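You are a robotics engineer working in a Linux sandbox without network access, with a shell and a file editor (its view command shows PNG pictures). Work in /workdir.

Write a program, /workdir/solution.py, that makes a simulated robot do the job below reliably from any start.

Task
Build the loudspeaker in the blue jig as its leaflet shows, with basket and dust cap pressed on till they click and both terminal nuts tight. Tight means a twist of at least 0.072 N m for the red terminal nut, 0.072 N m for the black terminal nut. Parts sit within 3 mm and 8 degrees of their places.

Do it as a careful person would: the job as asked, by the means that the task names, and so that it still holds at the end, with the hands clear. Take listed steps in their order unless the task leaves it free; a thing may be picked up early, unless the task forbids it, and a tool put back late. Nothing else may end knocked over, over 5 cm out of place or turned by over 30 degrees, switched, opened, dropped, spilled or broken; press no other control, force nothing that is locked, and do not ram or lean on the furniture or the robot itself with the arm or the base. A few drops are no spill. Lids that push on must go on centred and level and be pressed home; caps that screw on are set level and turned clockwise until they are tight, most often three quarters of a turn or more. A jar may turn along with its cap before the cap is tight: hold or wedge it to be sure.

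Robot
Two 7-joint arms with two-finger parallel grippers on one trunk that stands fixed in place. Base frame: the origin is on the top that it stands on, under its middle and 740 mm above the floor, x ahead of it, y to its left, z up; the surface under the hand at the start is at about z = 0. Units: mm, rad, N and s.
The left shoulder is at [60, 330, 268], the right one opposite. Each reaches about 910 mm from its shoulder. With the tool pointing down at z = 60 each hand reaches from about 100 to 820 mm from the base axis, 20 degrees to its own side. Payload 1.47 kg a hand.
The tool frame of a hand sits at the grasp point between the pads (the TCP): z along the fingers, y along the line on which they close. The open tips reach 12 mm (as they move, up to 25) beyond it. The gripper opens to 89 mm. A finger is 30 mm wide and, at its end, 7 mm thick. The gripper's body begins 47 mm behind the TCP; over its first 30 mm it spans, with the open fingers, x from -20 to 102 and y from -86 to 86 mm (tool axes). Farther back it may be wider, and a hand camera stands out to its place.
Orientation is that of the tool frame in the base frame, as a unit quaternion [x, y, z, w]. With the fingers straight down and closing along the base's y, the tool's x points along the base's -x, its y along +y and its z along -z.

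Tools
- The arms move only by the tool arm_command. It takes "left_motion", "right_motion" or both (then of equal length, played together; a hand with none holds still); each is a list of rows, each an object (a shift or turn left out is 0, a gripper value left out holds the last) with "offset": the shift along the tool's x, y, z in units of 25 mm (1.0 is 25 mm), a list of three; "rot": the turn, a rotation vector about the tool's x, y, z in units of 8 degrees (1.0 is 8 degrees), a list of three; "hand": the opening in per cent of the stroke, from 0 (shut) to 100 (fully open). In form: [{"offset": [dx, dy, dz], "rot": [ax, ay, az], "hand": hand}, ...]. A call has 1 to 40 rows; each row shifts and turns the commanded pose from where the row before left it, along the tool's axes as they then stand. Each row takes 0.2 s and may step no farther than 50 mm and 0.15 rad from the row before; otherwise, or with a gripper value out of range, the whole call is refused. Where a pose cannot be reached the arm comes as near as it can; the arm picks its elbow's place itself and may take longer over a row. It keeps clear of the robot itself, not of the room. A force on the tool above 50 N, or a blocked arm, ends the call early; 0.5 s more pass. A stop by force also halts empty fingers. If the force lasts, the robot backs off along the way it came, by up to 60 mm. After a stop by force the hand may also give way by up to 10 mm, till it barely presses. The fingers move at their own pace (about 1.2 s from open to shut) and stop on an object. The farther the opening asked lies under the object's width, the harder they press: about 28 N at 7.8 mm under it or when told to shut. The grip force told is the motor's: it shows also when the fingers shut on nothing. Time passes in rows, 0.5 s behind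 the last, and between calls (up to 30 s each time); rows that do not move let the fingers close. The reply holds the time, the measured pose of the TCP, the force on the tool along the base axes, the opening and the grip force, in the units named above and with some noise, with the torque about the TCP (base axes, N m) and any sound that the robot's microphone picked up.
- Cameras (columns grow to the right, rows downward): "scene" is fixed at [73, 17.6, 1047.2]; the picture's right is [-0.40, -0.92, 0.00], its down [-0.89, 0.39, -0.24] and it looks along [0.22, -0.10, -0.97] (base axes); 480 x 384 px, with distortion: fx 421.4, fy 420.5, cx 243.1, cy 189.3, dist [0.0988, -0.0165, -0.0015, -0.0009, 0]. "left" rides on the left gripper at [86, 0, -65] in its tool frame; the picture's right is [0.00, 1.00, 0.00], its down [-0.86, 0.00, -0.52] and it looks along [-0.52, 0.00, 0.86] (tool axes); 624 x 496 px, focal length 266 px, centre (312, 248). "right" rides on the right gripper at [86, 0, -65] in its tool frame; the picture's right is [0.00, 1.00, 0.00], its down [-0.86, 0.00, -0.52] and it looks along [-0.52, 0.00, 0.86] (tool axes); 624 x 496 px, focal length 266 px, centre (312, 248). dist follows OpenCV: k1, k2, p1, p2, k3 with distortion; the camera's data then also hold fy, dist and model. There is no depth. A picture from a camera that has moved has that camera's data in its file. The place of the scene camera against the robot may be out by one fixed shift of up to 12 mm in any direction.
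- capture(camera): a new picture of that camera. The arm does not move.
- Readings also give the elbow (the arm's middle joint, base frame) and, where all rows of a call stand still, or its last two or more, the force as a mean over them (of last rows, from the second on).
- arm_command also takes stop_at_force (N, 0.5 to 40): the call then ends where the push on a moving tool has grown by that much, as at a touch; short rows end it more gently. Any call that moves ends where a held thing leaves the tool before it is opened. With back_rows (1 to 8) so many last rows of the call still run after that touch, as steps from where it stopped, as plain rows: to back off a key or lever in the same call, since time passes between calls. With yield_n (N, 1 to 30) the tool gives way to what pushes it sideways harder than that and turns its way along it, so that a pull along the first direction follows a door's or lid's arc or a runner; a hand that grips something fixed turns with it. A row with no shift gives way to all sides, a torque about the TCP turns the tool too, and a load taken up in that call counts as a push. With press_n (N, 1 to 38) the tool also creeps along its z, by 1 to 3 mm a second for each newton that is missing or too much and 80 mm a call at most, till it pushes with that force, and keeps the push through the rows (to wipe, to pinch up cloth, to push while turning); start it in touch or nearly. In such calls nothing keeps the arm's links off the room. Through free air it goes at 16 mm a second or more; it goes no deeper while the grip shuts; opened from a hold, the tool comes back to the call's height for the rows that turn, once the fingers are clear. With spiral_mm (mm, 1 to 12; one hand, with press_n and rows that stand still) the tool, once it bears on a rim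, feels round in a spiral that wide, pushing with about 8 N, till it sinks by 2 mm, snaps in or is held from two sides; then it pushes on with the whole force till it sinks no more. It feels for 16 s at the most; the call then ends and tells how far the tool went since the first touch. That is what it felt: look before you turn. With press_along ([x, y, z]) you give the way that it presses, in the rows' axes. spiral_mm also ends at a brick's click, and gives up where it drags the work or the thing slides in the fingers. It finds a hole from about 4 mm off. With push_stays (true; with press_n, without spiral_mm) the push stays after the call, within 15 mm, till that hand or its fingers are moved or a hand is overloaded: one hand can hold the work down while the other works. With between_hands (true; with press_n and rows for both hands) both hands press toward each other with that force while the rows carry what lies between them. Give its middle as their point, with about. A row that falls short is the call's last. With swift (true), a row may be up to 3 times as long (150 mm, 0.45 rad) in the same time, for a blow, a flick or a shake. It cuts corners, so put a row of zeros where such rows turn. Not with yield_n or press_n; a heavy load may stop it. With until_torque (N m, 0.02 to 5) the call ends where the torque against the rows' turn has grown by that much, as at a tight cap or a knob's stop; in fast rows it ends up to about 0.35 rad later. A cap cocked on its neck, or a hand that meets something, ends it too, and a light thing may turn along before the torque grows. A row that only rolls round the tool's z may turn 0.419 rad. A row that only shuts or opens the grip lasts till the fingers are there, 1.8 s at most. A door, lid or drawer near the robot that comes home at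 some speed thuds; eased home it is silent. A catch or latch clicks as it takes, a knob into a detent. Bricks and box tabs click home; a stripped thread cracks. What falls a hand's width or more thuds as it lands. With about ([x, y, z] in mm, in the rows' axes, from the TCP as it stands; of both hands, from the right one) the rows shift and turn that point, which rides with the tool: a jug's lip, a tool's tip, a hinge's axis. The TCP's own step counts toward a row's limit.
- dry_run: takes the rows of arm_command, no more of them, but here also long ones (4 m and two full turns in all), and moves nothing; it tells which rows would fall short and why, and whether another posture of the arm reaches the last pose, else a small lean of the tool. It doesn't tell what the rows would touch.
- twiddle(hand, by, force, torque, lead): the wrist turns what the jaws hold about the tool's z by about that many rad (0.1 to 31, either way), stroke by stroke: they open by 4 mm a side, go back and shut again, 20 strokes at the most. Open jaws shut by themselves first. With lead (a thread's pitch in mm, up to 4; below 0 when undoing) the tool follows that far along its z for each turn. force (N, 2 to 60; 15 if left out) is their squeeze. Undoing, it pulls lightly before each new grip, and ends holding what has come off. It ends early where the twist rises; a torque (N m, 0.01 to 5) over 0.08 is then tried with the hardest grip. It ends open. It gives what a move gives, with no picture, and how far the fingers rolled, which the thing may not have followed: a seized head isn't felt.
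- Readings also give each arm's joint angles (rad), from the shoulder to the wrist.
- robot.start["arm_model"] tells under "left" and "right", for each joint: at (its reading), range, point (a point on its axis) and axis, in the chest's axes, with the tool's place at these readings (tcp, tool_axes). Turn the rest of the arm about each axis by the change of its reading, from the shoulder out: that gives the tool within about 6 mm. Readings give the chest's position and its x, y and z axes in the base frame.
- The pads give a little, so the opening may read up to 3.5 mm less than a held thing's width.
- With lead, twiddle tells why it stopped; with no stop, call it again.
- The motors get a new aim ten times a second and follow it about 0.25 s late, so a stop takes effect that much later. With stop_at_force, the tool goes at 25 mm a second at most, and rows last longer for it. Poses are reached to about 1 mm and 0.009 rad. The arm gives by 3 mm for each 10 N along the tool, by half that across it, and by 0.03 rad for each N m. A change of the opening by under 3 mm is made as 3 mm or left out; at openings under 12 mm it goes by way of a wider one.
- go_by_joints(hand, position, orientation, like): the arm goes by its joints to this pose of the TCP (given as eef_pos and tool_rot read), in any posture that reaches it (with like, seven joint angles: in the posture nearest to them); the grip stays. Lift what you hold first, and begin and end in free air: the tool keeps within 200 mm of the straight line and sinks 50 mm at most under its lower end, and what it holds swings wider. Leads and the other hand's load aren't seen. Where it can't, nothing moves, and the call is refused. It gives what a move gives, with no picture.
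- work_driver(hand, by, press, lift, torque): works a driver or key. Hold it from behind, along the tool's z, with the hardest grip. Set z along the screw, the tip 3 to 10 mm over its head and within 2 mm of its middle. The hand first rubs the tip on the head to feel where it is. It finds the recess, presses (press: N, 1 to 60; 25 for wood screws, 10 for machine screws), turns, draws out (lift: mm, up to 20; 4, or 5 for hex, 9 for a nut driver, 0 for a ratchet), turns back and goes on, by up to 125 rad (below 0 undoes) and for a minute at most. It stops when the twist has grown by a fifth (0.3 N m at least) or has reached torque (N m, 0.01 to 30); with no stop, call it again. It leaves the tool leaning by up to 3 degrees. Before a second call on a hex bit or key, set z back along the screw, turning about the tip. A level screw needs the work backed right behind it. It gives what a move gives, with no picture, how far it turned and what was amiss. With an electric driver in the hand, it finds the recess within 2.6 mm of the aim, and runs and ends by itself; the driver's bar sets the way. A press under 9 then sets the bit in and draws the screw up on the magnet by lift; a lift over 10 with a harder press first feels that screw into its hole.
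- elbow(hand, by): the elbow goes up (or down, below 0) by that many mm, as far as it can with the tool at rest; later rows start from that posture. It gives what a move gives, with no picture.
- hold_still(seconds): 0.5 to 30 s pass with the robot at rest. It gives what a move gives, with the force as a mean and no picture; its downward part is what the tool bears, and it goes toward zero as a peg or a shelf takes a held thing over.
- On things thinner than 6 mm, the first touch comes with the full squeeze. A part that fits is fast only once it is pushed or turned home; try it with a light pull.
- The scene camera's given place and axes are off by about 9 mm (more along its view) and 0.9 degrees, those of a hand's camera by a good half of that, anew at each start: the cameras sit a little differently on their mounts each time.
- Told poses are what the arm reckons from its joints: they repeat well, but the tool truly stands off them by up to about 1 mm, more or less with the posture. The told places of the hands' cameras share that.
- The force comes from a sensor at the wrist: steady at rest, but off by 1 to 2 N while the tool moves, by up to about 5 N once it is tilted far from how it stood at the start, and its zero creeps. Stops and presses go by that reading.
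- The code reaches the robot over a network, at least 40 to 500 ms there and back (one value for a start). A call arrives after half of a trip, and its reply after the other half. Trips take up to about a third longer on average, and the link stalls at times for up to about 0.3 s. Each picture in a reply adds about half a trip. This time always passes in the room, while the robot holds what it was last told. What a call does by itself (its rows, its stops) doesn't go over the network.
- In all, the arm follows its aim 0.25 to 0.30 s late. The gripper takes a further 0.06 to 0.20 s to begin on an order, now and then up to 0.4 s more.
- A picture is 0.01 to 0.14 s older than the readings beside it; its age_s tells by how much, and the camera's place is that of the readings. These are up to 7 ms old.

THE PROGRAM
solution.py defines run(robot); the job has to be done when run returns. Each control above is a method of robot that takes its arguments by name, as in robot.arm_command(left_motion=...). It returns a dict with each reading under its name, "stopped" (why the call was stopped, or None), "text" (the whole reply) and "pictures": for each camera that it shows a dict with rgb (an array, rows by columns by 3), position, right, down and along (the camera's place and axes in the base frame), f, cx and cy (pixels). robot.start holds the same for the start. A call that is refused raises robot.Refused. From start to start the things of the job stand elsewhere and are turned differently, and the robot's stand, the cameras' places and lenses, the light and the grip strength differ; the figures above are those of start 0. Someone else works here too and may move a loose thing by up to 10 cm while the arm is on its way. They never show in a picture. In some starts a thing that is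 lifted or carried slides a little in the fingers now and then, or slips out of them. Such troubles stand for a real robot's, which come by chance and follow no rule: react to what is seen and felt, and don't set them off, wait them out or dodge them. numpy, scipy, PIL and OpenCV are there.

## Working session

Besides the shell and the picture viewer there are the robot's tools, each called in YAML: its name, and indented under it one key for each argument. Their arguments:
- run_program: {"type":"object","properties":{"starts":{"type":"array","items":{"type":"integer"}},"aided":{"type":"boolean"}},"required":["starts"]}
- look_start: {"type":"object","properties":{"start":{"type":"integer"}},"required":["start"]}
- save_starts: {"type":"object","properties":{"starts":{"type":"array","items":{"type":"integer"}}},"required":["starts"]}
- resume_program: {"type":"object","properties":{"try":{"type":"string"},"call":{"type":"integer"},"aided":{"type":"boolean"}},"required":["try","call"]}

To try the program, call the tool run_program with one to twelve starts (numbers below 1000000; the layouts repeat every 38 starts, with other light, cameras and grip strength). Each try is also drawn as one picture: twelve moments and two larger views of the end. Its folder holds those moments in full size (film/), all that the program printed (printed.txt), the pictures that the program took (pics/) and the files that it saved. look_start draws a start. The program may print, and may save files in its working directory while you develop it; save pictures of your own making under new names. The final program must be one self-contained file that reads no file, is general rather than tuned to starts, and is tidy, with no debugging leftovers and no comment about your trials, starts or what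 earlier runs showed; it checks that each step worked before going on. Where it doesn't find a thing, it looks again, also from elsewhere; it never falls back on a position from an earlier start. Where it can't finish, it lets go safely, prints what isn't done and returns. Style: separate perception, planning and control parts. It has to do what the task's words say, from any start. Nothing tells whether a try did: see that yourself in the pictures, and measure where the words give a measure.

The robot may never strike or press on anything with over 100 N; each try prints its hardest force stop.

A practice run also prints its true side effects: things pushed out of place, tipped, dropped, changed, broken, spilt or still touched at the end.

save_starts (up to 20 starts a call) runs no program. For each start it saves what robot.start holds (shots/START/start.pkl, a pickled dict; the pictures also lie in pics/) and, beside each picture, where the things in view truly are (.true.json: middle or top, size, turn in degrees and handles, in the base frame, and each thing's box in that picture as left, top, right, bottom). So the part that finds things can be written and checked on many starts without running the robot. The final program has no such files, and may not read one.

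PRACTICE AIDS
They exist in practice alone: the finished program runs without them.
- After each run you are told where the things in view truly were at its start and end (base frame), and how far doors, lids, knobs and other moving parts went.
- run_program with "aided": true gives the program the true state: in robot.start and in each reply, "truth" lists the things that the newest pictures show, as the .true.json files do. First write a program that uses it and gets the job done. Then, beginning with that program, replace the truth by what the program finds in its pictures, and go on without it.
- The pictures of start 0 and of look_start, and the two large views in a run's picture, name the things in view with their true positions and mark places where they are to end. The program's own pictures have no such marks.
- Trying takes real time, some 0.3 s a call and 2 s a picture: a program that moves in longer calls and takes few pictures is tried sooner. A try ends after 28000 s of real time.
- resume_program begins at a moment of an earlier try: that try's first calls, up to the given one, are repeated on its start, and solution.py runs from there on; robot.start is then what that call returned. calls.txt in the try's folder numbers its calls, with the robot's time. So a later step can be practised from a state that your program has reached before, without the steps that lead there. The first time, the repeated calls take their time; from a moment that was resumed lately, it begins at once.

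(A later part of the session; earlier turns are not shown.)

```bash
cd /workdir; cat src/f_planning.py; 
```

```text
# ======================================================================================
# Planning: postures and routes that keep clear
# ======================================================================================

SAFE_HEIGHT = 88.0
JOINT_COSTS = np.array([1, 2, 1, 1, 1, 1, 0.25])


class Chain:
    """The kinematics of one arm. A posture is a row of seven joint angles."""

    # Balls that cover the right arm, with all joints at zero: link, x, y, z from the shoulder, radius.
    BALLS = np.array([(0, 0, 0, 0, 55), (1, 0, 75, 0, 58), (1, 0, 80, 55, 52), (1, 0, 65, 115, 52),
                      (1, 0, 5, 160, 55), (2, 10, 0, 230, 52), (2, 52, 15, 293, 60), (3, 52, -68, 293, 62),
                      (3, 25, -85, 345, 48), (3, -5, -75, 400, 50), (3, -25, -10, 440, 55), (4, -25, 0, 510, 48),
                      (4, -25, -50, 570, 48), (4, -25, -50, 635, 52), (5, -25, 0, 635, 52),
                      (5, -101, 0, 640, 54), (5, -101, 0, 700, 44)], float)
    # Balls for the room that the robot keeps between its shoulder and its wrist and hand.
    GUARDS = np.array([(0, -6, -3, -228, 72), (0, -1, 1, -184, 67), (0, -1, 2, -109, 62), (0, 11, -3, -74, 52),
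                       (0, 8, -14, 5, 56), (1, -4, 59, 14, 71), (1, -1, 74, 44, 59), (1, 0, 65, 115, 52),
                       (4, -18, -2, 512, 57), (4, -19, -33, 567, 45), (4, -25, -48, 634, 52), (5, -27, -2, 646, 57),
                       (5, -101, 0, 640, 54), (6, -99, -6, 742, 45), (6, -102, -12, 788, 46), (6, -100, 19, 783, 40),
                       (6, -102, -46, 829, 25), (6, -102, 50, 836, 21), (6, -193, 1, 802, 24), (6, -68, 2, 777, 35),
                       (6, -102, -15, 899, 23), (6, -103, 22, 866, 25), (6, -100, 10, 899, 25)], float)

    def __init__(self, start, side):
        model, chest = start['arm_model'][side], np.array(start['chest position'])
        self.axes, self.points = unit(np.array(model['axis'])), model['point'] + chest
        self.read_at = np.array(model['at'])
        self.low, self.high = np.array(model['range']).T + [[0.03], [-0.03]]
        self.twists = np.zeros((7, 4, 4))
        self.twists[:, :3, :3] = np.cross(np.eye(3), self.axes[:, None])
        self.twists[:, :3, 3] = np.cross(self.points, self.axes)
        self.tool = shift(*model['tcp'] + chest)
        self.tool[:3, :3] = Rotation.from_matrix(np.transpose(model['tool_axes'])).as_matrix()
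        self.shoulder = self.points[0]
        self.from_zero = np.linalg.inv(self.links(np.zeros((1, 7)))[0]) @ shift(*self.shoulder)

    def links(self, postures):
        """For each posture, how each link has moved from where the arm's model was read."""
        angles = (postures - self.read_at)[..., None, None]
        links = np.eye(4) + np.sin(angles) * self.twists + (1 - np.cos(angles)) * (self.twists @ self.twists)
        for joint in range(1, 7):
            links[:, joint] = links[:, joint - 1] @ links[:, joint]
        return links

    def tools(self, postures):
        return self.links(postures)[:, 6] @ self.tool

    def balls(self, postures, table):
        """For each posture, where the balls of a table are."""
        links = (self.links(postures) @ self.from_zero)[:, table[:, 0].astype(int)]
        return np.einsum('nbij,bj->nbi', links[..., :3, :3], table[:, 1:4]) + links[..., :3, 3]

    def self_clearance(self, postures):
        """For each posture, how much nearer to itself the arm would go."""
        balls, radii, outer = self.balls(postures, self.GUARDS), self.GUARDS[:, 4], self.GUARDS[:, 0] > 1
        gaps = length(balls[:, outer, None] - balls[:, None, ~outer]) - radii[~outer]
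        to_column = Post(self.shoulder[:2], 58, self.shoulder[2]).distance(balls[:, outer])
        return (np.minimum(gaps.min(2), to_column) - radii[outer]).min(1)

    def cramped(self, postures):
        """For each posture, whether a joint is near the end of its range."""
        return np.minimum(postures - self.low, self.high - postures).min(1) < 0.13

    def postures(self, poses, swivel=0.0):
        """The posture for each pose of the tool, with the elbow leaning left by an angle; and which are reached."""
        x, y = (poses[:, :2, 3] - 250 * poses[:, :2, 2] - self.shoulder[:2]).T
        postures = np.tile([0.0, 0.0, 0.0, 2.0, 0.0, 1.0, 0.0], (len(poses), 1))
        postures[:, 0] = np.arctan2(y, x) * self.axes[0, 2]
        rolled = np.swapaxes(self.tools(postures), 1, 2)[:, :3, :3] @ poses[:, :3, :3]
        postures[:, 6] = np.arctan2(rolled[:, 1, 0], rolled[:, 0, 0]) * self.axes[0, 2]
        for lean in np.radians([0] * 8 + [swivel] * 18):
            links = self.links(postures)
            tools, turns = links[:, 6] @ self.tool, links[..., :3, :3]
            axes, points = (np.einsum('njab,jb->nja', turns, vectors) for vectors in (self.axes, self.points))
            errors = np.c_[(poses - tools)[:, :3, 3] / 300,
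                           Rotation.from_matrix(poses[:, :3, :3] @ np.swapaxes(tools[:, :3, :3], 1, 2)).as_rotvec(),
                           -np.sin(lean) - axes[:, 3, 2]]
            levers = tools[:, None, :3, 3] - points - links[..., :3, 3]
            leaning = np.cross(axes, axes[:, 3:4])[..., 2:] * (np.arange(7) < 3)[:, None]
            slopes = np.concatenate([np.cross(axes, levers) / 300, axes, leaning], -1)
            steps = np.linalg.solve(slopes @ np.swapaxes(slopes, 1, 2) + 1e-3 * np.eye(7), slopes @ errors[..., None])
            postures += steps[..., 0] / np.maximum(np.abs(steps).max(1) / 0.3, 1)
        postures = np.radians(wrap(np.degrees(postures)))
        return postures, (np.abs(errors) < 3e-3).all(1) & ((postures > self.low) & (postures < self.high)).all(1)


class Hand:
    """The room that the hand takes up at some opening, with what it holds (a thing in the tool frame)."""

    def __init__(self, opening, load=None):
        self.opening, self.boxes = opening, hand_boxes(opening)
        self.bulk = np.vstack([box.skin(100.0) for box in self.boxes[4:]])
        self.skin = np.vstack([box.skin(16.0) for box in self.boxes])
        if load:
            self.boxes.append(Box('', *load.shape.bounds, load.pose))
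            self.skin = np.vstack([self.skin, load.skin()[::9]])

    def lowest(self, pose):
        return carry(pose, self.skin)[:, 2].min()


class Planner:
    """Tells how clear of the scene the arm is, and finds its routes."""

    SWIVELS = (0, 15, 30, 45, 60, -20)
    LINK_MARGIN = 10.0
    TRAVEL_MARGIN = 18.0
    LONGEST_SWING = 0.9

    def __init__(self, chain, scene):
        self.chain, self.scene = chain, scene

    def link_clearance(self, postures):
        """For each posture, by how much the arm's links keep their distance from the room and from each other."""
        balls, radii = self.chain.balls(postures, Chain.BALLS), Chain.BALLS[:, 4] + self.LINK_MARGIN
        gaps = [(block.distance(balls) - radii).min(1) for block in self.scene.furniture()]
        return np.min([*gaps, self.chain.self_clearance(postures)], 0)

    def postures(self, paths):
        """For each short path of the tool: its postures, with the elbow as upright as is safe; and if it has any."""
        paths = np.asarray(paths)
        chosen, gaps = np.zeros(paths.shape[:2] + (7,)), np.zeros(len(paths))
        for swivel in self.SWIVELS:
            open_ = np.flatnonzero(gaps < 20)
            if len(open_):
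                postures, reached = self.chain.postures(paths[open_].reshape(-1, 4, 4), swivel)
                gap = (self.link_clearance(postures) * reached).reshape(len(open_), -1).min(1)
                better = gap > 1.1 * gaps[open_]
                chosen[open_[better]], gaps[open_[better]] = postures.reshape(len(open_), -1, 7)[better], gap[better]
        return chosen, gaps > 0

    def room_clearance(self, postures, hand):
        """For each posture, the hand's distance to the room and to the robot itself."""
        tools = self.chain.tools(postures)
        skin, bulk = (points @ np.swapaxes(tools[:, :3, :3], 1, 2) + tools[:, None, :3, 3]
                      for points in (hand.skin, hand.bulk))
        gaps = [bulk[..., 2], *(block.distance(skin) for block in [*self.scene.furniture(), RIGHT_FOOT, RIGHT_COLUMN])]
        return np.min([self.chain.self_clearance(postures) - 1, *(gap.min(1) for gap in gaps)], 0)

    def thing_clearance(self, tools, hand, ignored=()):
        """The least distance of the hand, in any of some poses, to the things on the table."""
        least = 100.0
        for thing in self.scene.things():
            for tool in tools if thing not in ignored else ():
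                back, size = inverse(tool), np.hypot(thing.shape.radius, thing.shape.height / 2)
                middle = carry(back, thing.middle)
                if length(middle) < size + 200:
                    boxes = [box for box in hand.boxes if box.distance(middle) - size < min(least, 25)]
                    skin = carry(back @ thing.pose, thing.shape.skin) if boxes else None
                    least = min([least] + [box.distance(skin).min() for box in boxes])
        return least

    def clearance(self, postures, hand, ignored=()):
        return min(self.room_clearance(postures, hand).min(),
                   self.thing_clearance(self.chain.tools(postures), hand, ignored))

    def route(self, start, goal, hand, barred=None):
        """The postures to pass on a clear way from one posture to another, not starting with a barred one; or None."""
        stops = [start, goal]
        for end in self.chain.tools(np.array(stops)):
            inward = (self.chain.shoulder + [290, 70, 0] - end[:3, 3]) * [1, 1, 0]
            postures, found = self.postures([[shift(*share * inward + rise * UP) @ end]
                                             for share in (0, 0.3, 1) for rise in (35, 90, 170)])
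            stops += list(postures[found, 0])
        stops = np.array(stops)
        margins = np.full(len(stops), self.TRAVEL_MARGIN)
        margins[:2] = np.minimum(margins[:2], [self.clearance(stops[[end]], hand) - 1.5 for end in (0, 1)])
        slack = min(self.link_clearance(stops[:1])[0] - 3, -2)
        places = self.chain.tools(stops)[:, :3, 3]
        costs = length(places[:, None] - places) + 60 * length(stops[:, None] - stops) + 80
        if barred is not None:
            costs[0] *= [length(self.swings(start, stop)[0] - barred) > 0.05 for stop in stops]
        passed = set()
        while True:
            before, path = dijkstra(costs, indices=0, return_predecessors=True)[1], [1]
            if before[1] < 0:
                return None
            while path[0] != 0:
                path.insert(0, before[path[0]])
            legs = list(zip(path, path[1:]))
            for a, b in [leg for leg in legs if leg not in passed]:
                swept = np.linspace(stops[a], stops[b], int(costs[a, b] / 14))
                if self.link_clearance(swept).min() < slack or self.clearance(swept, hand) < margins[[a, b]].min():
                    costs[a, b] = 0
                    break
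                passed.add((a, b))
            else:
                return [posture for a, b in legs for posture in self.swings(stops[a], stops[b])]

    def swings(self, start, end):
        return np.linspace(start, end, int(np.abs(end - start)[:6].max() / self.LONGEST_SWING) + 2)[1:]


def survey_poses(planner, camera, area, views, count, start):
    """Poses from which the camera adds most to what some views show of an area, in a handy order."""
    scene, (low, high) = planner.scene, area
    spots = grid(spaced(low[0], high[0], 25), spaced(low[1], high[1], 25), [5])
    places = grid(spaced(max(low[0] - 90, 40), high[0] + 60, 90), spaced(low[1] - 60, high[1] - 40, 90), [190, 300])
    poses = np.array([tool_pose(place, yaw) for place in places for yaw in range(15, 360, 60)])
    postures, found = planner.postures(poses[:, None])
    found[found] = planner.room_clearance(postures[found, 0], Hand(FULL_OPENING)) > 25
    poses, postures = poses[found], postures[found, 0]

    def rays_from(sight):
        """The lines of sight to the spots, and how well each spot is seen."""
        nearness = np.clip(2.6 - length(spots - sight.eye) / 240, 0, 1)
        return unit(spots - sight.eye), scene.in_sight(sight, spots) * nearness

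    rays, quality = map(np.array, zip(*[rays_from(Sight(pose, camera, FULL_OPENING)) for pose in poses]))
    wanted, sights, chosen = np.ones(len(spots)), list(views), []
    for _ in range(count):
        for known_rays, known in map(rays_from, sights):
            wanted *= 1 - 0.7 * known
            quality *= 1 - known * np.clip(0.95 - length(rays - known_rays) / 0.5, 0, 1)
        chosen.append((quality @ wanted).argmax())
        sights = [Sight(poses[chosen[-1]], camera, FULL_OPENING)]
    while chosen:
        nearest = chosen.pop(length((postures[chosen] - start) * JOINT_COSTS).argmin())
        start = postures[nearest]
        yield poses[nearest]


def aimed_at(camera, point, yaw, pitch, distance):
    """The pose of the tool at which the camera has a point before it, at some distance."""
    pose = tool_pose((0, 0, 0), yaw, pitch)
    return shift(*point - carry(pose @ camera.mount, distance * unit(np.array([0, -0.1, 1])))) @ pose


def low_viewpoints(planner, camera, thing, hand):
    """Poses all round a thing from which the camera sees under what stands on it."""
    poses = np.array([aimed_at(camera, thing.place, yaw, 25, 280) for yaw in range(0, 360, 45)])
    postures, found = planner.postures(poses[:, None])
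    return [pose for pose, posture in zip(poses[found], postures[found]) if planner.clearance(posture, hand) > 15]


def viewpoints(planner, camera, thing, hand, eyes, start):
    """Yields poses for a close look at a thing, from another side than some eyes have."""
    sides = grid(range(0, 360, 30), (0, -20, 20), (175, 215, 290))
    poses = np.array([aimed_at(camera, thing.middle, *side) for side in sides])
    postures, found = planner.postures(poses[:, None])
    lines = (poses @ camera.mount)[:, :3, 3] - thing.middle
    costs = length(lines) / 60 + length((postures[:, 0] - start) * JOINT_COSTS) + 4 * length(poses[:, :2, 2])
    costs += 3 * planner.chain.cramped(postures[:, 0])
    for eye in eyes:
        costs += 12 * np.maximum(0.7 - length(unit(lines) - unit(eye - thing.middle)), 0)
    points, others = thing.skin()[::len(thing.shape.skin) // 16], planner.scene.around(thing)
    for index in [index for index in np.argsort(costs) if found[index]]:
        sight = Sight(poses[index], camera, hand.opening)
        if (hand.lowest(poses[index]) > SAFE_HEIGHT - 10 and planner.scene.in_sight(sight, points).mean() > 0.7
                and (thing not in planner.scene.loose or unhidden(sight, points, others).mean() > 0.6)
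                and planner.clearance(postures[index], hand) > 12):
            yield poses[index]
```

```bash
cd /workdir; cat src/g_grasps.py src/h_arm.py
```

```text
# ======================================================================================
# Planning: the steps of the leaflet, grasps and places
# ======================================================================================

ALL_ROUND = [turn(z=yaw) for yaw in range(0, 360, 15)]
EITHER_WAY = [turn(z=90), turn(z=-90)]
PITCHES = (-62, 42)
ROOM_MARGIN, LEAST_MARGIN = 4.0, -0.5


@dataclass
class Grip:
    """How a part is held: across its width, along the y of one of some spots.

    The fingertips stand at a height on it; if they have to, as high as `highest` or as low as `lowest`.
    """
    width: float
    height: float
    highest: float
    lowest: float = 1.0
    spots: list = field(default_factory=lambda: ALL_ROUND)
    offset: float = 0.0

    def holds(self, thing, lean, offsets):
        """Yields tool poses that lean against a thing's faces, and how far within the pads' edges it then lies."""
        ground = thing.lowest + 1
        for spot in self.spots:
            quarter = min((0, 90, 180, -90), key=lambda pitch: (thing.pose @ spot @ tool_pose(UP, 0, pitch))[2, 2])
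            quarter = quarter if tilt_of(thing.pose) > 55 else 0
            level = min(self.highest, thing.shape.height / 2) if quarter else self.highest
            for pitch, offset in itertools.product({lean, -lean}, offsets):
                pad = spot @ tool_pose(level * UP, 0, quarter + pitch) @ shift(offset if pitch < 0 else -offset)
                corners = carry(pad, grid((-15, 15), (-self.width / 2 - 10, self.width / 2 + 10), [0]))
                down = -(thing.pose @ pad)[2, 2]
                depths = [(carry(thing.pose, corners)[:, 2].min() - ground) / max(down, 0.1), 7]
                if not quarter:
                    depths.append((corners[:, 2].min() - (self.lowest if lean else self.height)) / -pad[2, 2])
                if min(depths) > -0.01 and down > 0.5:
                    yield thing.pose @ pad @ shift(z=min(depths) - tip_reach(self.width)), min(*depths, 15 - abs(offset))


GASKET_ENDS = [along_arc(32 * side) @ shift(-0.2, 8.2 * side) for side in (1, -1)]
GASKET_SPOTS = [spot @ way for spot in (shift(-1.1), *GASKET_ENDS) for way in EITHER_WAY]
RIM_SPOTS = [turn(z=side) @ shift(54.8) @ way for side in (90, -90, 0) for way in EITHER_WAY]

# A part is fitted with its first grip. Any other only serves to get it out of a tight place.
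GRIPS = {
    POLE_PLATE: [Grip(18, 10, 16, 9.5)],
    COPPER_RING: [Grip(26, 1, 3.4)],
    MAGNET: [Grip(58, 2.5, 8.5)],
    TOP_PLATE: [Grip(54, 2.8, 4.6)],
    BASKET: [Grip(18.5, 30, 35, 30, RIM_SPOTS)],
    **{shape: [Grip(15, 1.5, 5.7, offset=5)] for shape in COLLARS.values()},
    **{shape: [Grip(20.5, 6.5, 9.4)] for shape in NUTS.values()},
    SPIDER: [Grip(28, 3, 5.5, 3)],
    CONE: [Grip(22, 37, 40, 36)],
    DUST_CAP: [Grip(30, 2, 4)],
    GASKET: [Grip(10.5, 3.7, 6.4, spots=GASKET_SPOTS), Grip(77.8, 2, 6.4, spots=[shift(-9.5), flat(-9.5, 0, 0, 180)])],
}

# For the parts that click: the opening at which the fingertips bear on them, and the height at which they do.
PRESS_SPOTS = {BASKET: (33.0, 12.0), DUST_CAP: (0.0, 14.0)}


@dataclass(eq=False)
class Step:
    """A part goes to a seat in the frame of its base.

    Above the seat by `mouth`, it meets what guides it; above it by `proud`, it is let go or has to be driven home.
    """
    shape: Shape
    base: Shape
    seat: np.ndarray
    mouth: float
    proud: float = 0.0

    @property
    def rest(self):
        """How far above its seat the part stays when it is let go."""
        return 0.0 if self.shape in COLLARS.values() else self.proud

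    @property
    def central(self):
        return not self.seat[:2, 3].any()


STEPS = [
    Step(POLE_PLATE, JIG, shift(z=6), 3),
    Step(COPPER_RING, POLE_PLATE, shift(z=8), 14),
    Step(MAGNET, POLE_PLATE, shift(z=5), 9),
    Step(TOP_PLATE, MAGNET, shift(z=10), 3),
    Step(BASKET, TOP_PLATE, shift(z=7.2), 13, 1.4),
    *(Step(COLLARS[paint], BASKET, shift(*STUDS[paint], 38.7), 19, 9) for paint in ('black', 'red')),
    *(Step(NUTS[paint], BASKET, shift(*STUDS[paint], 46.7), 11, 4.4) for paint in ('red', 'black')),
    Step(SPIDER, BASKET, shift(z=12.2), 3),
    Step(CONE, SPIDER, shift(z=-17.2), 24),
    Step(DUST_CAP, CONE, shift(z=37.3), 6, 1.0),
    *(Step(GASKET, BASKET, turn(z=side) @ shift(GASKET_RADIUS, 0, 40.2), 5) for side in (180, 90, 0, 270)),
]


def seat_of(scene, step):
    base = next(thing for thing in scene.things() if thing.shape is step.base)
    yaw = heading(base.place - carry(scene.jig.pose, (-77, 0, 0))) if base.shape.round else yaw_of(base.pose)
    if step.shape is GASKET:
        yaw += wrap(yaw_of(scene.jig.pose) - yaw) / 2
    return flat(*base.place, yaw) @ step.seat


def open_seats(scene, shape):
    """The poses in which a part would rest if it fell into its place now."""
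    steps = itertools.takewhile(lambda step: step.shape is shape, [step for step in STEPS if step not in scene.built])
    return [shift(z=step.rest) @ seat_of(scene, step) for step in steps]


def sits(thing, seat):
    """Whether a thing is on a seat."""
    twist = 0 if thing.shape.round else abs(wrap(yaw_of(thing.pose) - yaw_of(seat)))
    return (apart(shift(*thing.middle), seat) < 2.3 and twist < 4 and tilt_of(thing.pose) < 7
            and -2.5 < thing.place[2] - seat[2, 3] < 1.5 and thing.highest - thing.shape.height - seat[2, 3] < 2.4)


@dataclass
class Approach:
    """A path that leads straight in, from a pose in free air to the pose where the fingers do their work."""
    path: tuple
    posture: np.ndarray
    opening: float
    merit: float
    width: float = 0.0
    square: bool = False

    @property
    def hover(self):
        return self.path[0]

    @property
    def pose(self):
        return self.path[1]


def hover_over(pose, hand, along, least):
    """The pose from which the hand comes straight in along some line, clear of whatever lies on the table."""
    return shift(*along * max(least, (SAFE_HEIGHT - hand.lowest(pose)) / max(along[2], 0.8))) @ pose


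def along_path(path):
    """Poses of the tool on its way in, and beyond it if the path goes on."""
    hover, pose, *beyond = path
    return [shift(*share * (hover - pose)[:3, 3]) @ pose for share in (0, 0.12, 0.3, 0.5, 0.75)] + beyond


def approaches(planner, paths, openings, start, ignored=(), least=2.0, merits=itertools.repeat(0), margin=ROOM_MARGIN):
    """Those of some paths that are clear at one of some openings, the best first.

    The hand keeps at least `least` from the things on the table, and the margin from the room.
    """
    found, hands = [], [Hand(opening) for opening in openings]
    for path, postures, reached, merit in zip(paths, *planner.postures(paths), merits) if paths else ():
        for hand in hands if reached else ():
            room = planner.room_clearance(postures, hand).min() - margin
            gap = min(room, planner.thing_clearance(along_path(path), hand, ignored) - least) if room > 0 else room
            if gap > 0:
                merit += (4 * np.log(min(gap, 18) + 1) + hand.opening / 2 - 4 * planner.chain.cramped(postures).any()
                          - length((postures[0] - start) * JOINT_COSTS))
                found.append(Approach(path, postures[0], hand.opening, merit))
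                break
    return sorted(found, key=lambda approach: -approach.merit)


def pitch_for(hold):
    """The pitch of the hand at which a part that sits so in the fingers is upright."""
    return heading(-hold[[2, 0], 2])


def grasps(planner, thing, start, ignored=()):
    """Yields the ways to take a thing: square to it, then leaning more and more, and last those with little room.

    A thing that lies upside down on the table is taken with a strong lean, so that the hand can turn it over.
    """
    grips, tilt, on_table = GRIPS[thing.shape], tilt_of(thing.pose), thing.lowest < 4
    tiers = [(0, [grips[0].offset]), (0, (9, -9)), *((lean, (12, 8, 2, -5)) for lean in (8, 16, 25, 34, 42, 50))]
    tiers = [(*tier, ROOM_MARGIN) for tier in (tiers[::-1] if tilt > 130 and on_table else tiers)]
    tiers += [(lean, (14, 11, 6, 0, -6, -11), LEAST_MARGIN) for lean in (12, 20, 29, 38, 46, 56)]
    for (lean, offsets, margin), grip in itertools.product(tiers, grips):
        hand, paths, merits = Hand(grip.width), [], []
        for pose, within in grip.holds(thing, lean, offsets):
            hold = inverse(pose) @ thing.pose
            paths.append((hover_over(pose, hand, -pose[:3, 2], 40), pose))
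            merits.append(2 * min(within, 4) - max(hold[0, 3], -3 * hold[0, 3]) / 6
                          - abs(pitch_for(hold) - np.clip(pitch_for(hold), *PITCHES)) / 3)
        openings = min(grip.width + 13, FULL_OPENING), grip.width + (7 if margin == ROOM_MARGIN else 5)
        for grasp in approaches(planner, paths, openings, start, [thing, *ignored], 2.0 * on_table, merits, margin):
            grasp.width, grasp.square = grip.width, grip is grips[0] and not lean and tilt <= 55
            grasp.lean = lean  # DEV
            yield grasp


def blockers(planner, ways, movable):
    """The fewest of some movable things that have to go before one of some ways is clear."""
    def in_the_way(way):
        tools, hand, things = along_path(way.path), Hand(way.opening), planner.scene.things()
        return [other for other in movable if planner.thing_clearance(tools, hand, set(things) - {other}) < 2.5]

    return min(map(in_the_way, itertools.islice(ways, 12)), key=len, default=[])


def pulls(scene, thing):
    """Shifts that take a thing out of a tight place, the best first."""
    skin = thing.skin()[::9]
    taken = cKDTree(np.vstack([other.skin() for other in scene.things() if other is not thing]))

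    def freedom(pull):
        swept = skin + np.linspace(pull / 5, pull, 9)[:, None]
        gaps = [block.distance(skin + pull + height * UP).min() for block in scene.furniture() for height in (0, 70)]
        gaps += [RIGHT_COLUMN.distance(skin + pull).mean() - 80, length(thing.place + pull - scene.jig.place) - 40]
        barred = min(block.distance(swept).min() for block in [*scene.furniture(), RIGHT_FOOT]) < -2
        return min(*gaps, 70) - length(pull) / 8 - 35 * (taken.query(swept)[0].min() < 4) - 200 * barred

    shifts = [reach * toward(side) for reach, side in grid((50, 85, 125), range(0, 360, 30))]
    return sorted(shifts, key=freedom, reverse=True)[:12]


def hooks(thing, pull):
    """Yields poses that put an edge of the shut fingers just behind a thing, each with how well it will lead it."""
    skin, fingers, ahead = thing.skin()[::3], finger_boxes(0)[:4], unit(pull)
    level = max(thing.highest - 4.5, thing.lowest + 1.5)
    skews, sides = ((0, 20, -20, 180), [0]) if thing.shape.round else (range(-90, 91, 30), (0, 25, -25))
    backs = np.arange(0, thing.shape.radius + 20)[:, None] * ahead
    for lean, skew, spin, side in grid((20, 34, 47), skews, range(0, 360, 90), sides):
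        pose = turn(z=heading(pull) + skew) @ turn(y=lean) @ tool_pose((0, 0, 0), spin)
        tips = carry(pose, grid((-15, 15), (-7, 7), [tip_reach(0)]))
        edge = tips[np.argsort(tips[:, 2])[:2]].mean(0)
        pose = shift(*np.r_[skin.mean(0)[:2], level] + side * np.cross(UP, ahead) - edge) @ pose
        gaps = np.min([box.distance(carry(inverse(pose), skin + backs[:, None])) for box in fingers], (0, 2))
        if gaps.min() < 0 < gaps[-1] - 2:
            yield shift(*-backs[np.flatnonzero(gaps < 2)[-1] + 1]) @ pose, -abs(skew) / 20 - abs(side) / 8 - lean / 8


def drags(planner, thing, start, ignored=()):
    """Yields the ways to draw a thing out of a tight place with the fingertips."""
    hand = Hand(0)
    for pull in pulls(planner.scene, thing):
        paths, merits = [], []
        for pose, merit in hooks(thing, pull):
            hover = hover_over(pose, hand, -pose[:3, 2], 40)
            paths.append((hover, *(shift(*pull * part / 4) @ pose for part in range(5)), shift(*pull) @ hover))
            merits.append(merit)
        yield from approaches(planner, paths, [0], start, [thing, *ignored], 1.0, merits, LEAST_MARGIN)


def placings(planner, load, seats, start, least=0.3):
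    """The ways to bring a held part to one of some seats."""
    hand, poses = Hand(load.width, load), [seat @ inverse(load.pose) for seat in seats]
    paths = [(hover_over(pose, hand, UP, 35), pose) for pose in poses]
    return approaches(planner, paths, (load.width + 7, load.width + 4), start, least=least)


def settings_down(planner, load, spots, start):
    """Yields the ways to set a held part down on one of some spots, as nearly upright as the hand can turn it."""
    needed, stances = pitch_for(load.pose), [np.eye(4)]
    for pitch in np.sign(needed) * np.arange(min(abs(needed) - 5, 62), 25, -10):
        tool = tool_pose((0, 0, 0), 0, pitch)
        tool[:3, 3] = np.r_[-carry(tool, load.middle)[:2], 0.5 - Hand(load.width, load).lowest(tool)]
        stances.append(tool @ load.pose)
    for stance, spot in itertools.product(stances[int(abs(needed) > 62):], spots):
        yield from placings(planner, load, [shift(*spot) @ spin @ stance for spin in ALL_ROUND], start, 4)


def reaches_down(planner, tips, yaws, opening, start, ignored=(), least=2.0):
    """The ways to bring the empty hand's fingertips straight down to a point, at one of some yaws."""
    hand, poses = Hand(opening), [tool_pose(tips + tip_reach(opening) * UP, yaw) for yaw in yaws]
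    paths = [(hover_over(pose, hand, UP, 20), pose) for pose in poses]
    return approaches(planner, paths, [opening], start, ignored, least)


def free_spots(scene, shape, near, shunned=()):
    """Places on the table where a part may lie within easy reach and away from some others, the best first."""
    low, high = scene.area()
    spots = grid(np.arange(low[0] + 80, high[0], 12), np.arange(low[1] + 90, high[1] - 40 - shape.radius, 12), [3])
    reach = length(spots[:, :2] - RIGHT_COLUMN.at)
    spots = spots[(reach > 265) & (reach < 620)]
    taken = cKDTree(np.vstack([thing.skin()[::5, :2] for thing in scene.things()]))
    gaps = [taken.query(spots[:, :2])[0], length(spots - scene.jig.place) - 85]
    gaps += [block.distance(spots) - 25 for block in scene.furniture()]
    shunned = [*shunned, *(thing.middle for thing in scene.loose if thing.shape in TALL)]
    gaps += [length((spots - place)[:, :2]) - 90 for place in shunned]
    gaps = np.min(gaps, 0) - shape.radius
    merits = np.minimum(gaps, 40 if shape in TALL else 25) - length(spots - near) / 40
    chosen = []
    for spot in spots[np.argsort(-merits)][gaps[np.argsort(-merits)] > 3]:
        if all(length(spot - other) > 40 for other in chosen):
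            chosen.append(spot)
            yield spot * [1, 1, 0]


# ======================================================================================
# Control: the arm
# ======================================================================================

TOUCH = 5.0


class Trouble(Exception):
    """A step did not go as planned."""


class NoWay(Trouble):
    """The arm cannot get to a pose."""


class Arm:
    """One arm and its camera. Its poses are given as the camera's pictures reckon them."""

    def __init__(self, robot, side, scene):
        self.robot, self.side, self.reply = robot, side, robot.start
        self.planner = Planner(Chain(robot.start, side), scene)
        self.camera = Camera(robot.start['pictures'][side])
        self.bias, self.heard = np.zeros(3), ''
        self.aim = self.pose

    def reading(self, name):
        return np.array(self.reply[f'{self.side}_{name}'], float)

    @property
    def pose(self):
        pose = shift(*self.reading('eef_pos') + self.bias)
        pose[:3, :3] = Rotation.from_quat(self.reading('tool_rot')).as_matrix()
        return pose

    @property
    def posture(self):
        return self.reading('joint angles')

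    @property
    def opening(self):
        return float(self.reading('width'))

    @property
    def hand(self):
        return Hand(self.opening, self.planner.scene.load)

    def view_in(self, reply):
        return View(reply['pictures'][self.side], self.camera, self.opening)

    def look(self):
        """Takes a picture once the arm has come to rest."""
        self.play([{}], self.aim)
        view = self.view_in(self.robot.capture(camera=self.side))
        change = (view.tool - self.pose)[:3, 3]
        self.bias, self.aim = self.bias + change, shift(*change) @ self.aim
        return view

    def order(self, control, aim, **arguments):
        """Calls a control that leads to an aim (None if it is not known). Gives the reason if it was stopped."""
        try:
            self.reply = control(**arguments)
        except self.robot.Refused as refusal:
            raise NoWay(f'a move was refused: {refusal}') from None
        self.heard += str(self.reply.get('heard', ''))
        self.aim = self.pose if aim is None or self.reply['stopped'] else aim
        return self.reply['stopped']

    def play(self, rows, aim=None, **options):
        return self.order(self.robot.arm_command, aim, **{f'{self.side}_motion': rows}, **options)

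    def line(self, pose, stride=30.0, opening=None, **options):
        """Goes straight to a pose. Gives the reason if it was stopped."""
        start, step = self.aim, step_between(self.aim, pose)
        count = min(int(max(length(step[:3]) / stride, length(step[3:]) / 7)) + 1, 40)
        axes = [nudged(start, step * row / count)[:3, :3] for row in range(count)]
        rows = [{'offset': (step[:3] @ turned / count / 25).tolist(), 'rot': (step[3:] @ turned / count / 8).tolist()}
                for turned in axes]
        if opening:
            rows[0]['hand'] = 100 * opening / FULL_OPENING
        stopped = self.play(rows, pose, **options)
        if stopped and "on the row's line" in stopped:
            way = unit(step[:3])
            self.aim = shift(*way * (way @ (self.pose - pose)[:3, 3])) @ pose
        return stopped

    def glide(self, pose, stride=30.0, **options):
        """Goes straight to a pose, where nothing should be in the way."""
        for _ in range(2):
            stopped = self.line(pose, stride, **options)
            if stopped and (self.planner.scene.load or 'left the tool' not in stopped):
                raise Trouble(stopped.split(';')[0])
            if length((self.pose - pose)[:3, 3]) < 3:
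                return
            self.aim = self.pose
        raise Trouble('the hand fell short')

    def rise(self, least=0.0):
        """Lifts the hand, with what it holds, clear of whatever lies on the table."""
        self.glide(hover_over(self.aim, self.hand, UP, least), 15)

    def set_opening(self, opening):
        return self.play([{'hand': float(np.clip(100 * opening / FULL_OPENING, 0, 100))}], self.aim)

    def swing(self, pose, posture):
        stopped = self.order(self.robot.go_by_joints, pose, hand=self.side, position=(pose[:3, 3] - self.bias).tolist(),
                             orientation=Rotation.from_matrix(pose[:3, :3]).as_quat().tolist(), like=posture.tolist())
        if stopped:
            raise Trouble(stopped.split(';')[0])

    def travel(self, pose, posture=None):
        """Goes to a pose in free air, around whatever is in the way."""
        if posture is None:
            postures, found = self.planner.postures([[pose]])
            if not found[0]:
                raise NoWay('a pose is out of reach')
            posture = postures[0, 0]
        stop = None
        for _ in range(3):
            route = self.planner.route(self.posture, posture, self.hand, barred=stop)
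            if not route:
                break
            with contextlib.suppress(NoWay):
                for stop in route:
                    self.swing(pose if stop is route[-1] else self.planner.chain.tools(stop[None])[0], stop)
                return
        raise NoWay('there is no clear way for the arm')
```

```bash
cd /workdir; cat src/i_looking.py src/j_handling.py
```

```text
# ======================================================================================
# Control: looking
# ======================================================================================


class Observer:
    """Takes the right hand's camera about, to keep the scene up to date.

    `views` are the pictures since anything was last moved, and `lost` is a thing that is no longer where it was.
    """

    def __init__(self, robot):
        self.robot, self.scene = robot, Scene()
        self.arm = Arm(robot, 'right', self.scene)
        self.planner, self.camera = self.arm.planner, self.arm.camera
        self.views, self.lost = [], None

    def look(self):
        self.views.append(self.arm.look())
        return self.views[-1]

    def look_from(self, poses, count=None):
        """Takes a picture from each pose that the arm gets to, or from the first few."""
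        views = []
        for pose in poses:
            try:
                self.arm.travel(pose)
            except Trouble:
                continue
            views.append(self.look())
            if len(views) == count:
                break
        return views

    def survey(self, area, count):
        self.arm.set_opening(FULL_OPENING)
        return self.look_from(survey_poses(self.planner, self.camera, area, self.views, count, self.arm.posture))

    def look_at(self, thing, eyes=()):
        poses = viewpoints(self.planner, self.camera, thing, self.arm.hand, eyes, self.arm.posture)
        return self.look_from(itertools.islice(poses, 6), 1)

    def park_left_arm(self):
        left, parked = Arm(self.robot, 'left', self.scene), tool_pose((470, 480, 400), 20)
        left.swing(parked, left.planner.chain.postures(parked[None])[0][0])

    def explore(self):
        """Finds the wall, the jig, the leaflet and the parts."""
        scene = self.scene
        self.views.append(self.arm.view_in(self.robot.start))
        scene.wall = find_wall(Chart(self.views, scene, (0, -1100), (400, -400), [])) + 15
        self.find_jig()
        scene.leaflet = find_leaflet(scene.jig, self.views)
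        self.survey(scene.area(), 9)
        scene.wall -= 60
        scene.wall = find_wall(Chart(self.views, scene, (0, scene.wall), (400, -400), [])) + 2
        scene.leaflet = find_leaflet(scene.jig, self.views)
        scene.discover(self.views, scene.area())
        upright = [thing for thing in scene.things() if thing.shape not in (CONE, CONE_STAND, GASKET)]
        calibrate(self.camera, upright, self.views, (3, 2, 1.5))

    def find_jig(self):
        """Finds the jig, and looks at it from all round to learn where the camera sits on the hand."""
        scene = self.scene
        area = np.array([[100, scene.wall + 150], [560, scene.wall + 600]])
        for _ in range(5):
            self.survey(area, 2)
            scene.jig = jig = find_jig(self.views, scene, area)
            if jig:
                outward = heading(jig.place[:2] - RIGHT_COLUMN.at)
                sides = (-130, 115), (-60, 140), (10, 115), (80, 140), (150, 115)
                views = self.look_from(tool_pose(carry(jig.pose, (-24, 0, height)), outward + yaw)
                                       for yaw, height in sides)
                scene.jig = calibrate_on_jig(self.camera, jig, views, self.views)
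            if scene.jig:
                return
        raise Trouble('the jig was not found')

    def lose(self, thing):
        """Notes that a thing has gone from its place."""
        if thing in self.scene.loose:
            self.scene.loose.remove(thing)
        self.scene.disturbed.add(thing.shape)
        self.views, self.lost = [], thing

    def take_stock(self, area, stray=None):
        """Brings the scene up to date in an area. A stray shape is sought in any pose."""
        self.scene.forget_moved(self.views)
        self.scene.discover(self.views, area)
        if stray in self.scene.missing() and self.views:
            middle = np.r_[area.mean(0), 0]
            views = sorted(self.views, key=lambda view: length(view.eye - middle))[:int(np.ptp(area[:, 0]) / 38)]
            self.scene.discover_stray(stray, views, area, open_seats(self.scene, stray))

    def find_lost(self):
        """Looks round the place where a thing was lost."""
        scene, thing, self.lost = self.scene, self.lost, None
        area = scene.area(thing.middle, 150)
        self.survey(area, 2)
        self.take_stock(area)
        if thing.shape in scene.missing():
            self.survey(area, 2)
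            for _ in range(3):
                self.look_at(Thing(MAGNET, shift(*thing.middle[:2], 40)), [view.eye for view in self.views[4:]])
            self.take_stock(area, thing.shape)

    def locate(self, thing, views):
        """Measures a loose thing in some close views, and checks that all round it is as it was."""
        scene, others = self.scene, self.scene.around(thing)
        fitted, match = scene.measure(thing, views)
        print('  locate', thing.shape, step_between(thing.pose, fitted.pose).round(1), fitted.place.round(1), round(match, 2))  # DEV
        NOTE('locate', fitted, views, others)  # DEV
        if match > GOOD_MATCH:
            thing.pose = fitted.pose
        elif best_views(thing, views, scene, others, 1):
            self.lose(thing)
            raise Trouble(f'the {thing.shape} is not where it was')
        for other in scene.forget_moved(views[-1:], thing):
            self.lose(other)
            raise Trouble(f'the {other.shape} is not where it was')


# ======================================================================================
# Control: handling loose parts
# ======================================================================================


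class Handler(Observer):
    """Picks parts up and sets them down.

    `overreach` is how much farther the fingertips reach than modelled, and `failed` are the grasps that went wrong.
    """

    def __init__(self, robot):
        super().__init__(robot)
        self.overreach, self.failed = 0.0, []

    def feel_table(self):
        """Touches the table, to learn how far the fingertips reach as the camera reckons it."""
        arm, spots = self.arm, free_spots(self.scene, MAGNET, self.scene.jig.place)
        ways = (way for spot in spots for way in reaches_down(self.planner, spot, range(0, 360, 30), 20, arm.posture))
        arm.set_opening(20)
        way = self.head_for(ways, 'touch the table')
        arm.glide(shift(z=7) @ way.pose, stop_at_force=TOUCH)
        if not arm.line(shift(z=-7) @ way.pose, 1.0, stop_at_force=4):
            raise Trouble('the table was not felt')
        self.overreach = arm.pose[2, 3] - way.pose[2, 3]
        arm.glide(way.hover)

    def search(self, shape):
        """Gives a loose part, after looking again from elsewhere while one like it is missing."""
        scene = self.scene
        for look_again in (self.look_all_over, self.look_under_cone, self.look_round_jig, self.look_all_over):
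            if shape in scene.missing():
                look_again(shape)
        known = [thing for thing in scene.loose if thing.shape is shape]
        if not known:
            raise Trouble(f'the {shape} was not found')
        return max(known, key=lambda thing: thing.place[2] > 20)

    def look_all_over(self, shape):
        area = self.scene.area(self.scene.jig.place, 1000)
        self.survey(area, 8)
        self.take_stock(area, shape)

    def look_under_cone(self, shape):
        for cone in [thing for thing in self.scene.loose if thing.shape is CONE]:
            area = self.scene.area(cone.middle, 120)
            self.clear_away([cone], [Thing(CONE, cone.pose)])
            self.survey(area, 3)
            self.take_stock(area, shape)

    def look_round_jig(self, shape):
        jig = self.scene.jig
        self.look_from(low_viewpoints(self.planner, self.camera, jig, self.arm.hand))
        self.take_stock(self.scene.area(jig.place, 160), shape)

    def clear_away(self, things, waiting):
        """Moves some things away from others, which wait for their turn."""
        for thing in things:
            print(f'Moving the {thing.shape} out of the way.')
            self.take(thing, waiting=waiting)
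            self.set_aside([other.middle for other in waiting])

    def untried(self, ways):
        """Yields the ways that are unlike those that have failed."""
        return (way for way in ways if all(length(step_between(way.pose, pose)) > 22 for pose in self.failed))

    def head_for(self, ways, purpose):
        """Goes to the start of the first of some ways that the arm gets to. Gives that way."""
        for way in itertools.islice(self.untried(ways), 6):
            try:
                self.arm.travel(way.hover, way.posture)
                return way
            except NoWay:
                self.failed.append(way.pose)
        self.failed = []
        raise Trouble(f'there is no way to {purpose}')

    def free(self, thing, waiting):
        """Makes a thing fit to be taken, by moving its neighbours or by drawing it into the open. Gives the thing."""
        planner, scene, start = self.planner, self.scene, self.arm.posture
        for _ in range(5):
            movable = [other for other in scene.loose if other.shape in GRIPS and other not in (thing, *waiting)]
            in_the_way = [other for other in scene.overhanging(thing, thing.highest) if other in movable]
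            if not in_the_way and any(self.untried(grasps(planner, thing, start))):
                return thing
            in_the_way = in_the_way or blockers(planner, self.untried(grasps(planner, thing, start, movable)), movable)
            way = None if in_the_way else next(self.untried(drags(planner, thing, start)), None)
            if way:
                thing = self.drag(thing, way)
                continue
            in_the_way = in_the_way or blockers(planner, drags(planner, thing, start, movable), movable)
            if not in_the_way:
                break
            self.clear_away(in_the_way, [*waiting, thing])
        self.failed = []
        raise Trouble(f'there is no way to take the {thing.shape}')

    def approach(self, thing, way):
        """Goes to the start of a way to a thing and measures the thing. Gives the pose that the way now leads to."""
        arm, hold = self.arm, inverse(way.pose) @ thing.pose
        arm.set_opening(way.opening)
        views = self.look_at(thing, [carry(way.hover, self.camera.mount[:3, 3])])
        self.failed.append(way.pose)
        arm.travel(way.hover, way.posture)
        self.failed.pop()
        self.locate(thing, views + [self.look()])
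        return thing.pose @ inverse(hold) @ shift(z=-self.overreach)

    def drag(self, thing, way):
        """Draws a thing over the table with the fingertips. Gives it as it is found afterwards."""
        arm, pull = self.arm, shift(*(way.path[-1] - way.hover)[:3, 3])
        print(f'Drawing the {thing.shape} into the open.')
        before = thing.middle
        self.approach(thing, way)
        pose = shift(*(thing.middle - before)[:2]) @ way.pose @ shift(z=-self.overreach)
        self.failed.append(way.pose)
        self.lose(thing)
        arm.glide(pose, stop_at_force=TOUCH)
        print('  drag', pull[:2, 3].round(), step_between(pose, arm.pose).round(1), arm.reading('contact_force'))  # DEV
        arm.line(pull @ pose, 10, stop_at_force=TOUCH)
        print('  drag', step_between(pose, arm.pose).round(1), arm.reading('contact_force'), arm.reply['stopped'])  # DEV
        arm.glide(shift(*(way.hover - way.pose)[:3, 3]) @ arm.aim, 15)
        self.find_lost()
        self.search(thing.shape)
        alike = [other for other in self.scene.loose if other.shape is thing.shape]
        return min(alike, key=lambda other: apart(other.pose, pull @ thing.pose))

    def choose_grasp(self, thing, suits):
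        """The best grasp of a thing, if possible one that suits; and whether it does."""
        options = self.untried(grasps(self.planner, thing, self.arm.posture))
        best = next(options)
        for grasp in itertools.takewhile(lambda grasp: suits and grasp.square, itertools.chain([best], options)):
            if suits(Load(thing.shape, inverse(grasp.pose) @ thing.pose, grasp.width)):
                return grasp, True
        return best, False

    def take(self, thing, suits=None, waiting=()):
        """Picks up a loose thing, if it can in a way that suits. Tells whether it does."""
        arm, scene = self.arm, self.scene
        for _ in range(3):
            thing = self.free(thing, waiting)
            grasp, suited = self.choose_grasp(thing, suits)
            pose = self.approach(thing, grasp)
            if length(step_between(grasp.pose, pose)[3:]) < 4:
                break
        else:
            raise Trouble(f'it is not clear how the {thing.shape} lies')
        self.failed.append(pose)
        self.lose(thing)
        arm.glide(pose, stop_at_force=TOUCH)
        arm.set_opening(0)
        scene.load = Load(thing.shape, inverse(arm.pose) @ thing.pose, grasp.width)
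        scene.load.pose[1, 3] = carry(inverse(pose), thing.place)[1]
        print('  down', thing.shape, 'lean', grasp.lean, grasp.width, arm.opening, suited, step_between(pose, arm.pose).round(1))  # DEV
        self.feel_load()
        self.measure_grip()
        self.failed.pop()
        arm.glide(hover_over(shift(*(grasp.hover - grasp.pose)[:3, 3]) @ pose, arm.hand, UP, 0), 15)
        self.feel_load()
        return suited

    def holds(self):
        return self.scene.load and abs(self.arm.opening + 1 - self.scene.load.width) < 4.5

    def feel_load(self):
        if not self.holds():
            raise Trouble(f'the fingers do not hold the {self.scene.load.shape}')

    def measure_grip(self):
        """Measures how the closing fingers have moved the part, while it still lies where it did."""
        load, view = self.scene.load, self.arm.look()
        held = Thing(load.shape, view.tool @ load.pose)
        fitted, support = refine(held, [view], self.scene.around(held), 4, 0.05)
        print('  grip', step_between(load.pose, inverse(view.tool) @ fitted.pose).round(1), round(support, 2))  # DEV
        NOTE('grip', held, [view], self.scene.around(held))  # DEV
        if support > 0.7 and (load.shape is GASKET or length(fitted.skin() - held.skin()).max() > 1.4):
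            load.pose = inverse(view.tool) @ fitted.pose

    def load_has_slid(self):
        """Checks how the held part sits in the fingers."""
        load, view = self.scene.load, self.arm.look()
        self.feel_load()
        fitted, slide = sliding(Thing(load.shape, view.tool @ load.pose), view)
        print('  load', self.arm.opening, step_between(load.pose, inverse(view.tool) @ fitted.pose).round(1), round(slide, 1))  # DEV
        NOTE('load', Thing(load.shape, view.tool @ load.pose), [view])  # DEV
        if slide > 1.1:
            load.pose = inverse(view.tool) @ fitted.pose
        return slide > 1.1

    def release(self, way):
        """Lets go of the load and lifts the hand."""
        self.arm.set_opening(way.opening)
        self.views, self.lost, self.scene.load = [], None, None
        self.arm.rise(way.hover[2, 3] - self.arm.aim[2, 3])

    def set_aside(self, shunned=()):
        """Sets the held part down where it is easy to take, away from some places."""
        arm, scene, load = self.arm, self.scene, self.scene.load
        spots = list(itertools.islice(free_spots(scene, load.shape, arm.pose[:3, 3], shunned), 10))
        way = self.head_for(settings_down(self.planner, load, spots, arm.posture), f'put the {load.shape} down')
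        doubt = 5.0 if self.load_has_slid() else 1.5
        thing = Thing(load.shape, way.pose @ load.pose)
        if not arm.line(shift(z=doubt + 3.5) @ way.pose, stop_at_force=TOUCH):
            arm.line(shift(z=-doubt) @ way.pose, 1.0, stop_at_force=3)
        print('  aside', way.pose[:3, 3].round(), round(tilt_of(thing.pose)), step_between(way.pose, arm.pose).round(1))  # DEV
        self.feel_load()
        self.release(way)
        scene.loose.insert(0, thing)
        if tilt_of(thing.pose) > 1:
            self.lose(thing)
            self.find_lost()
```

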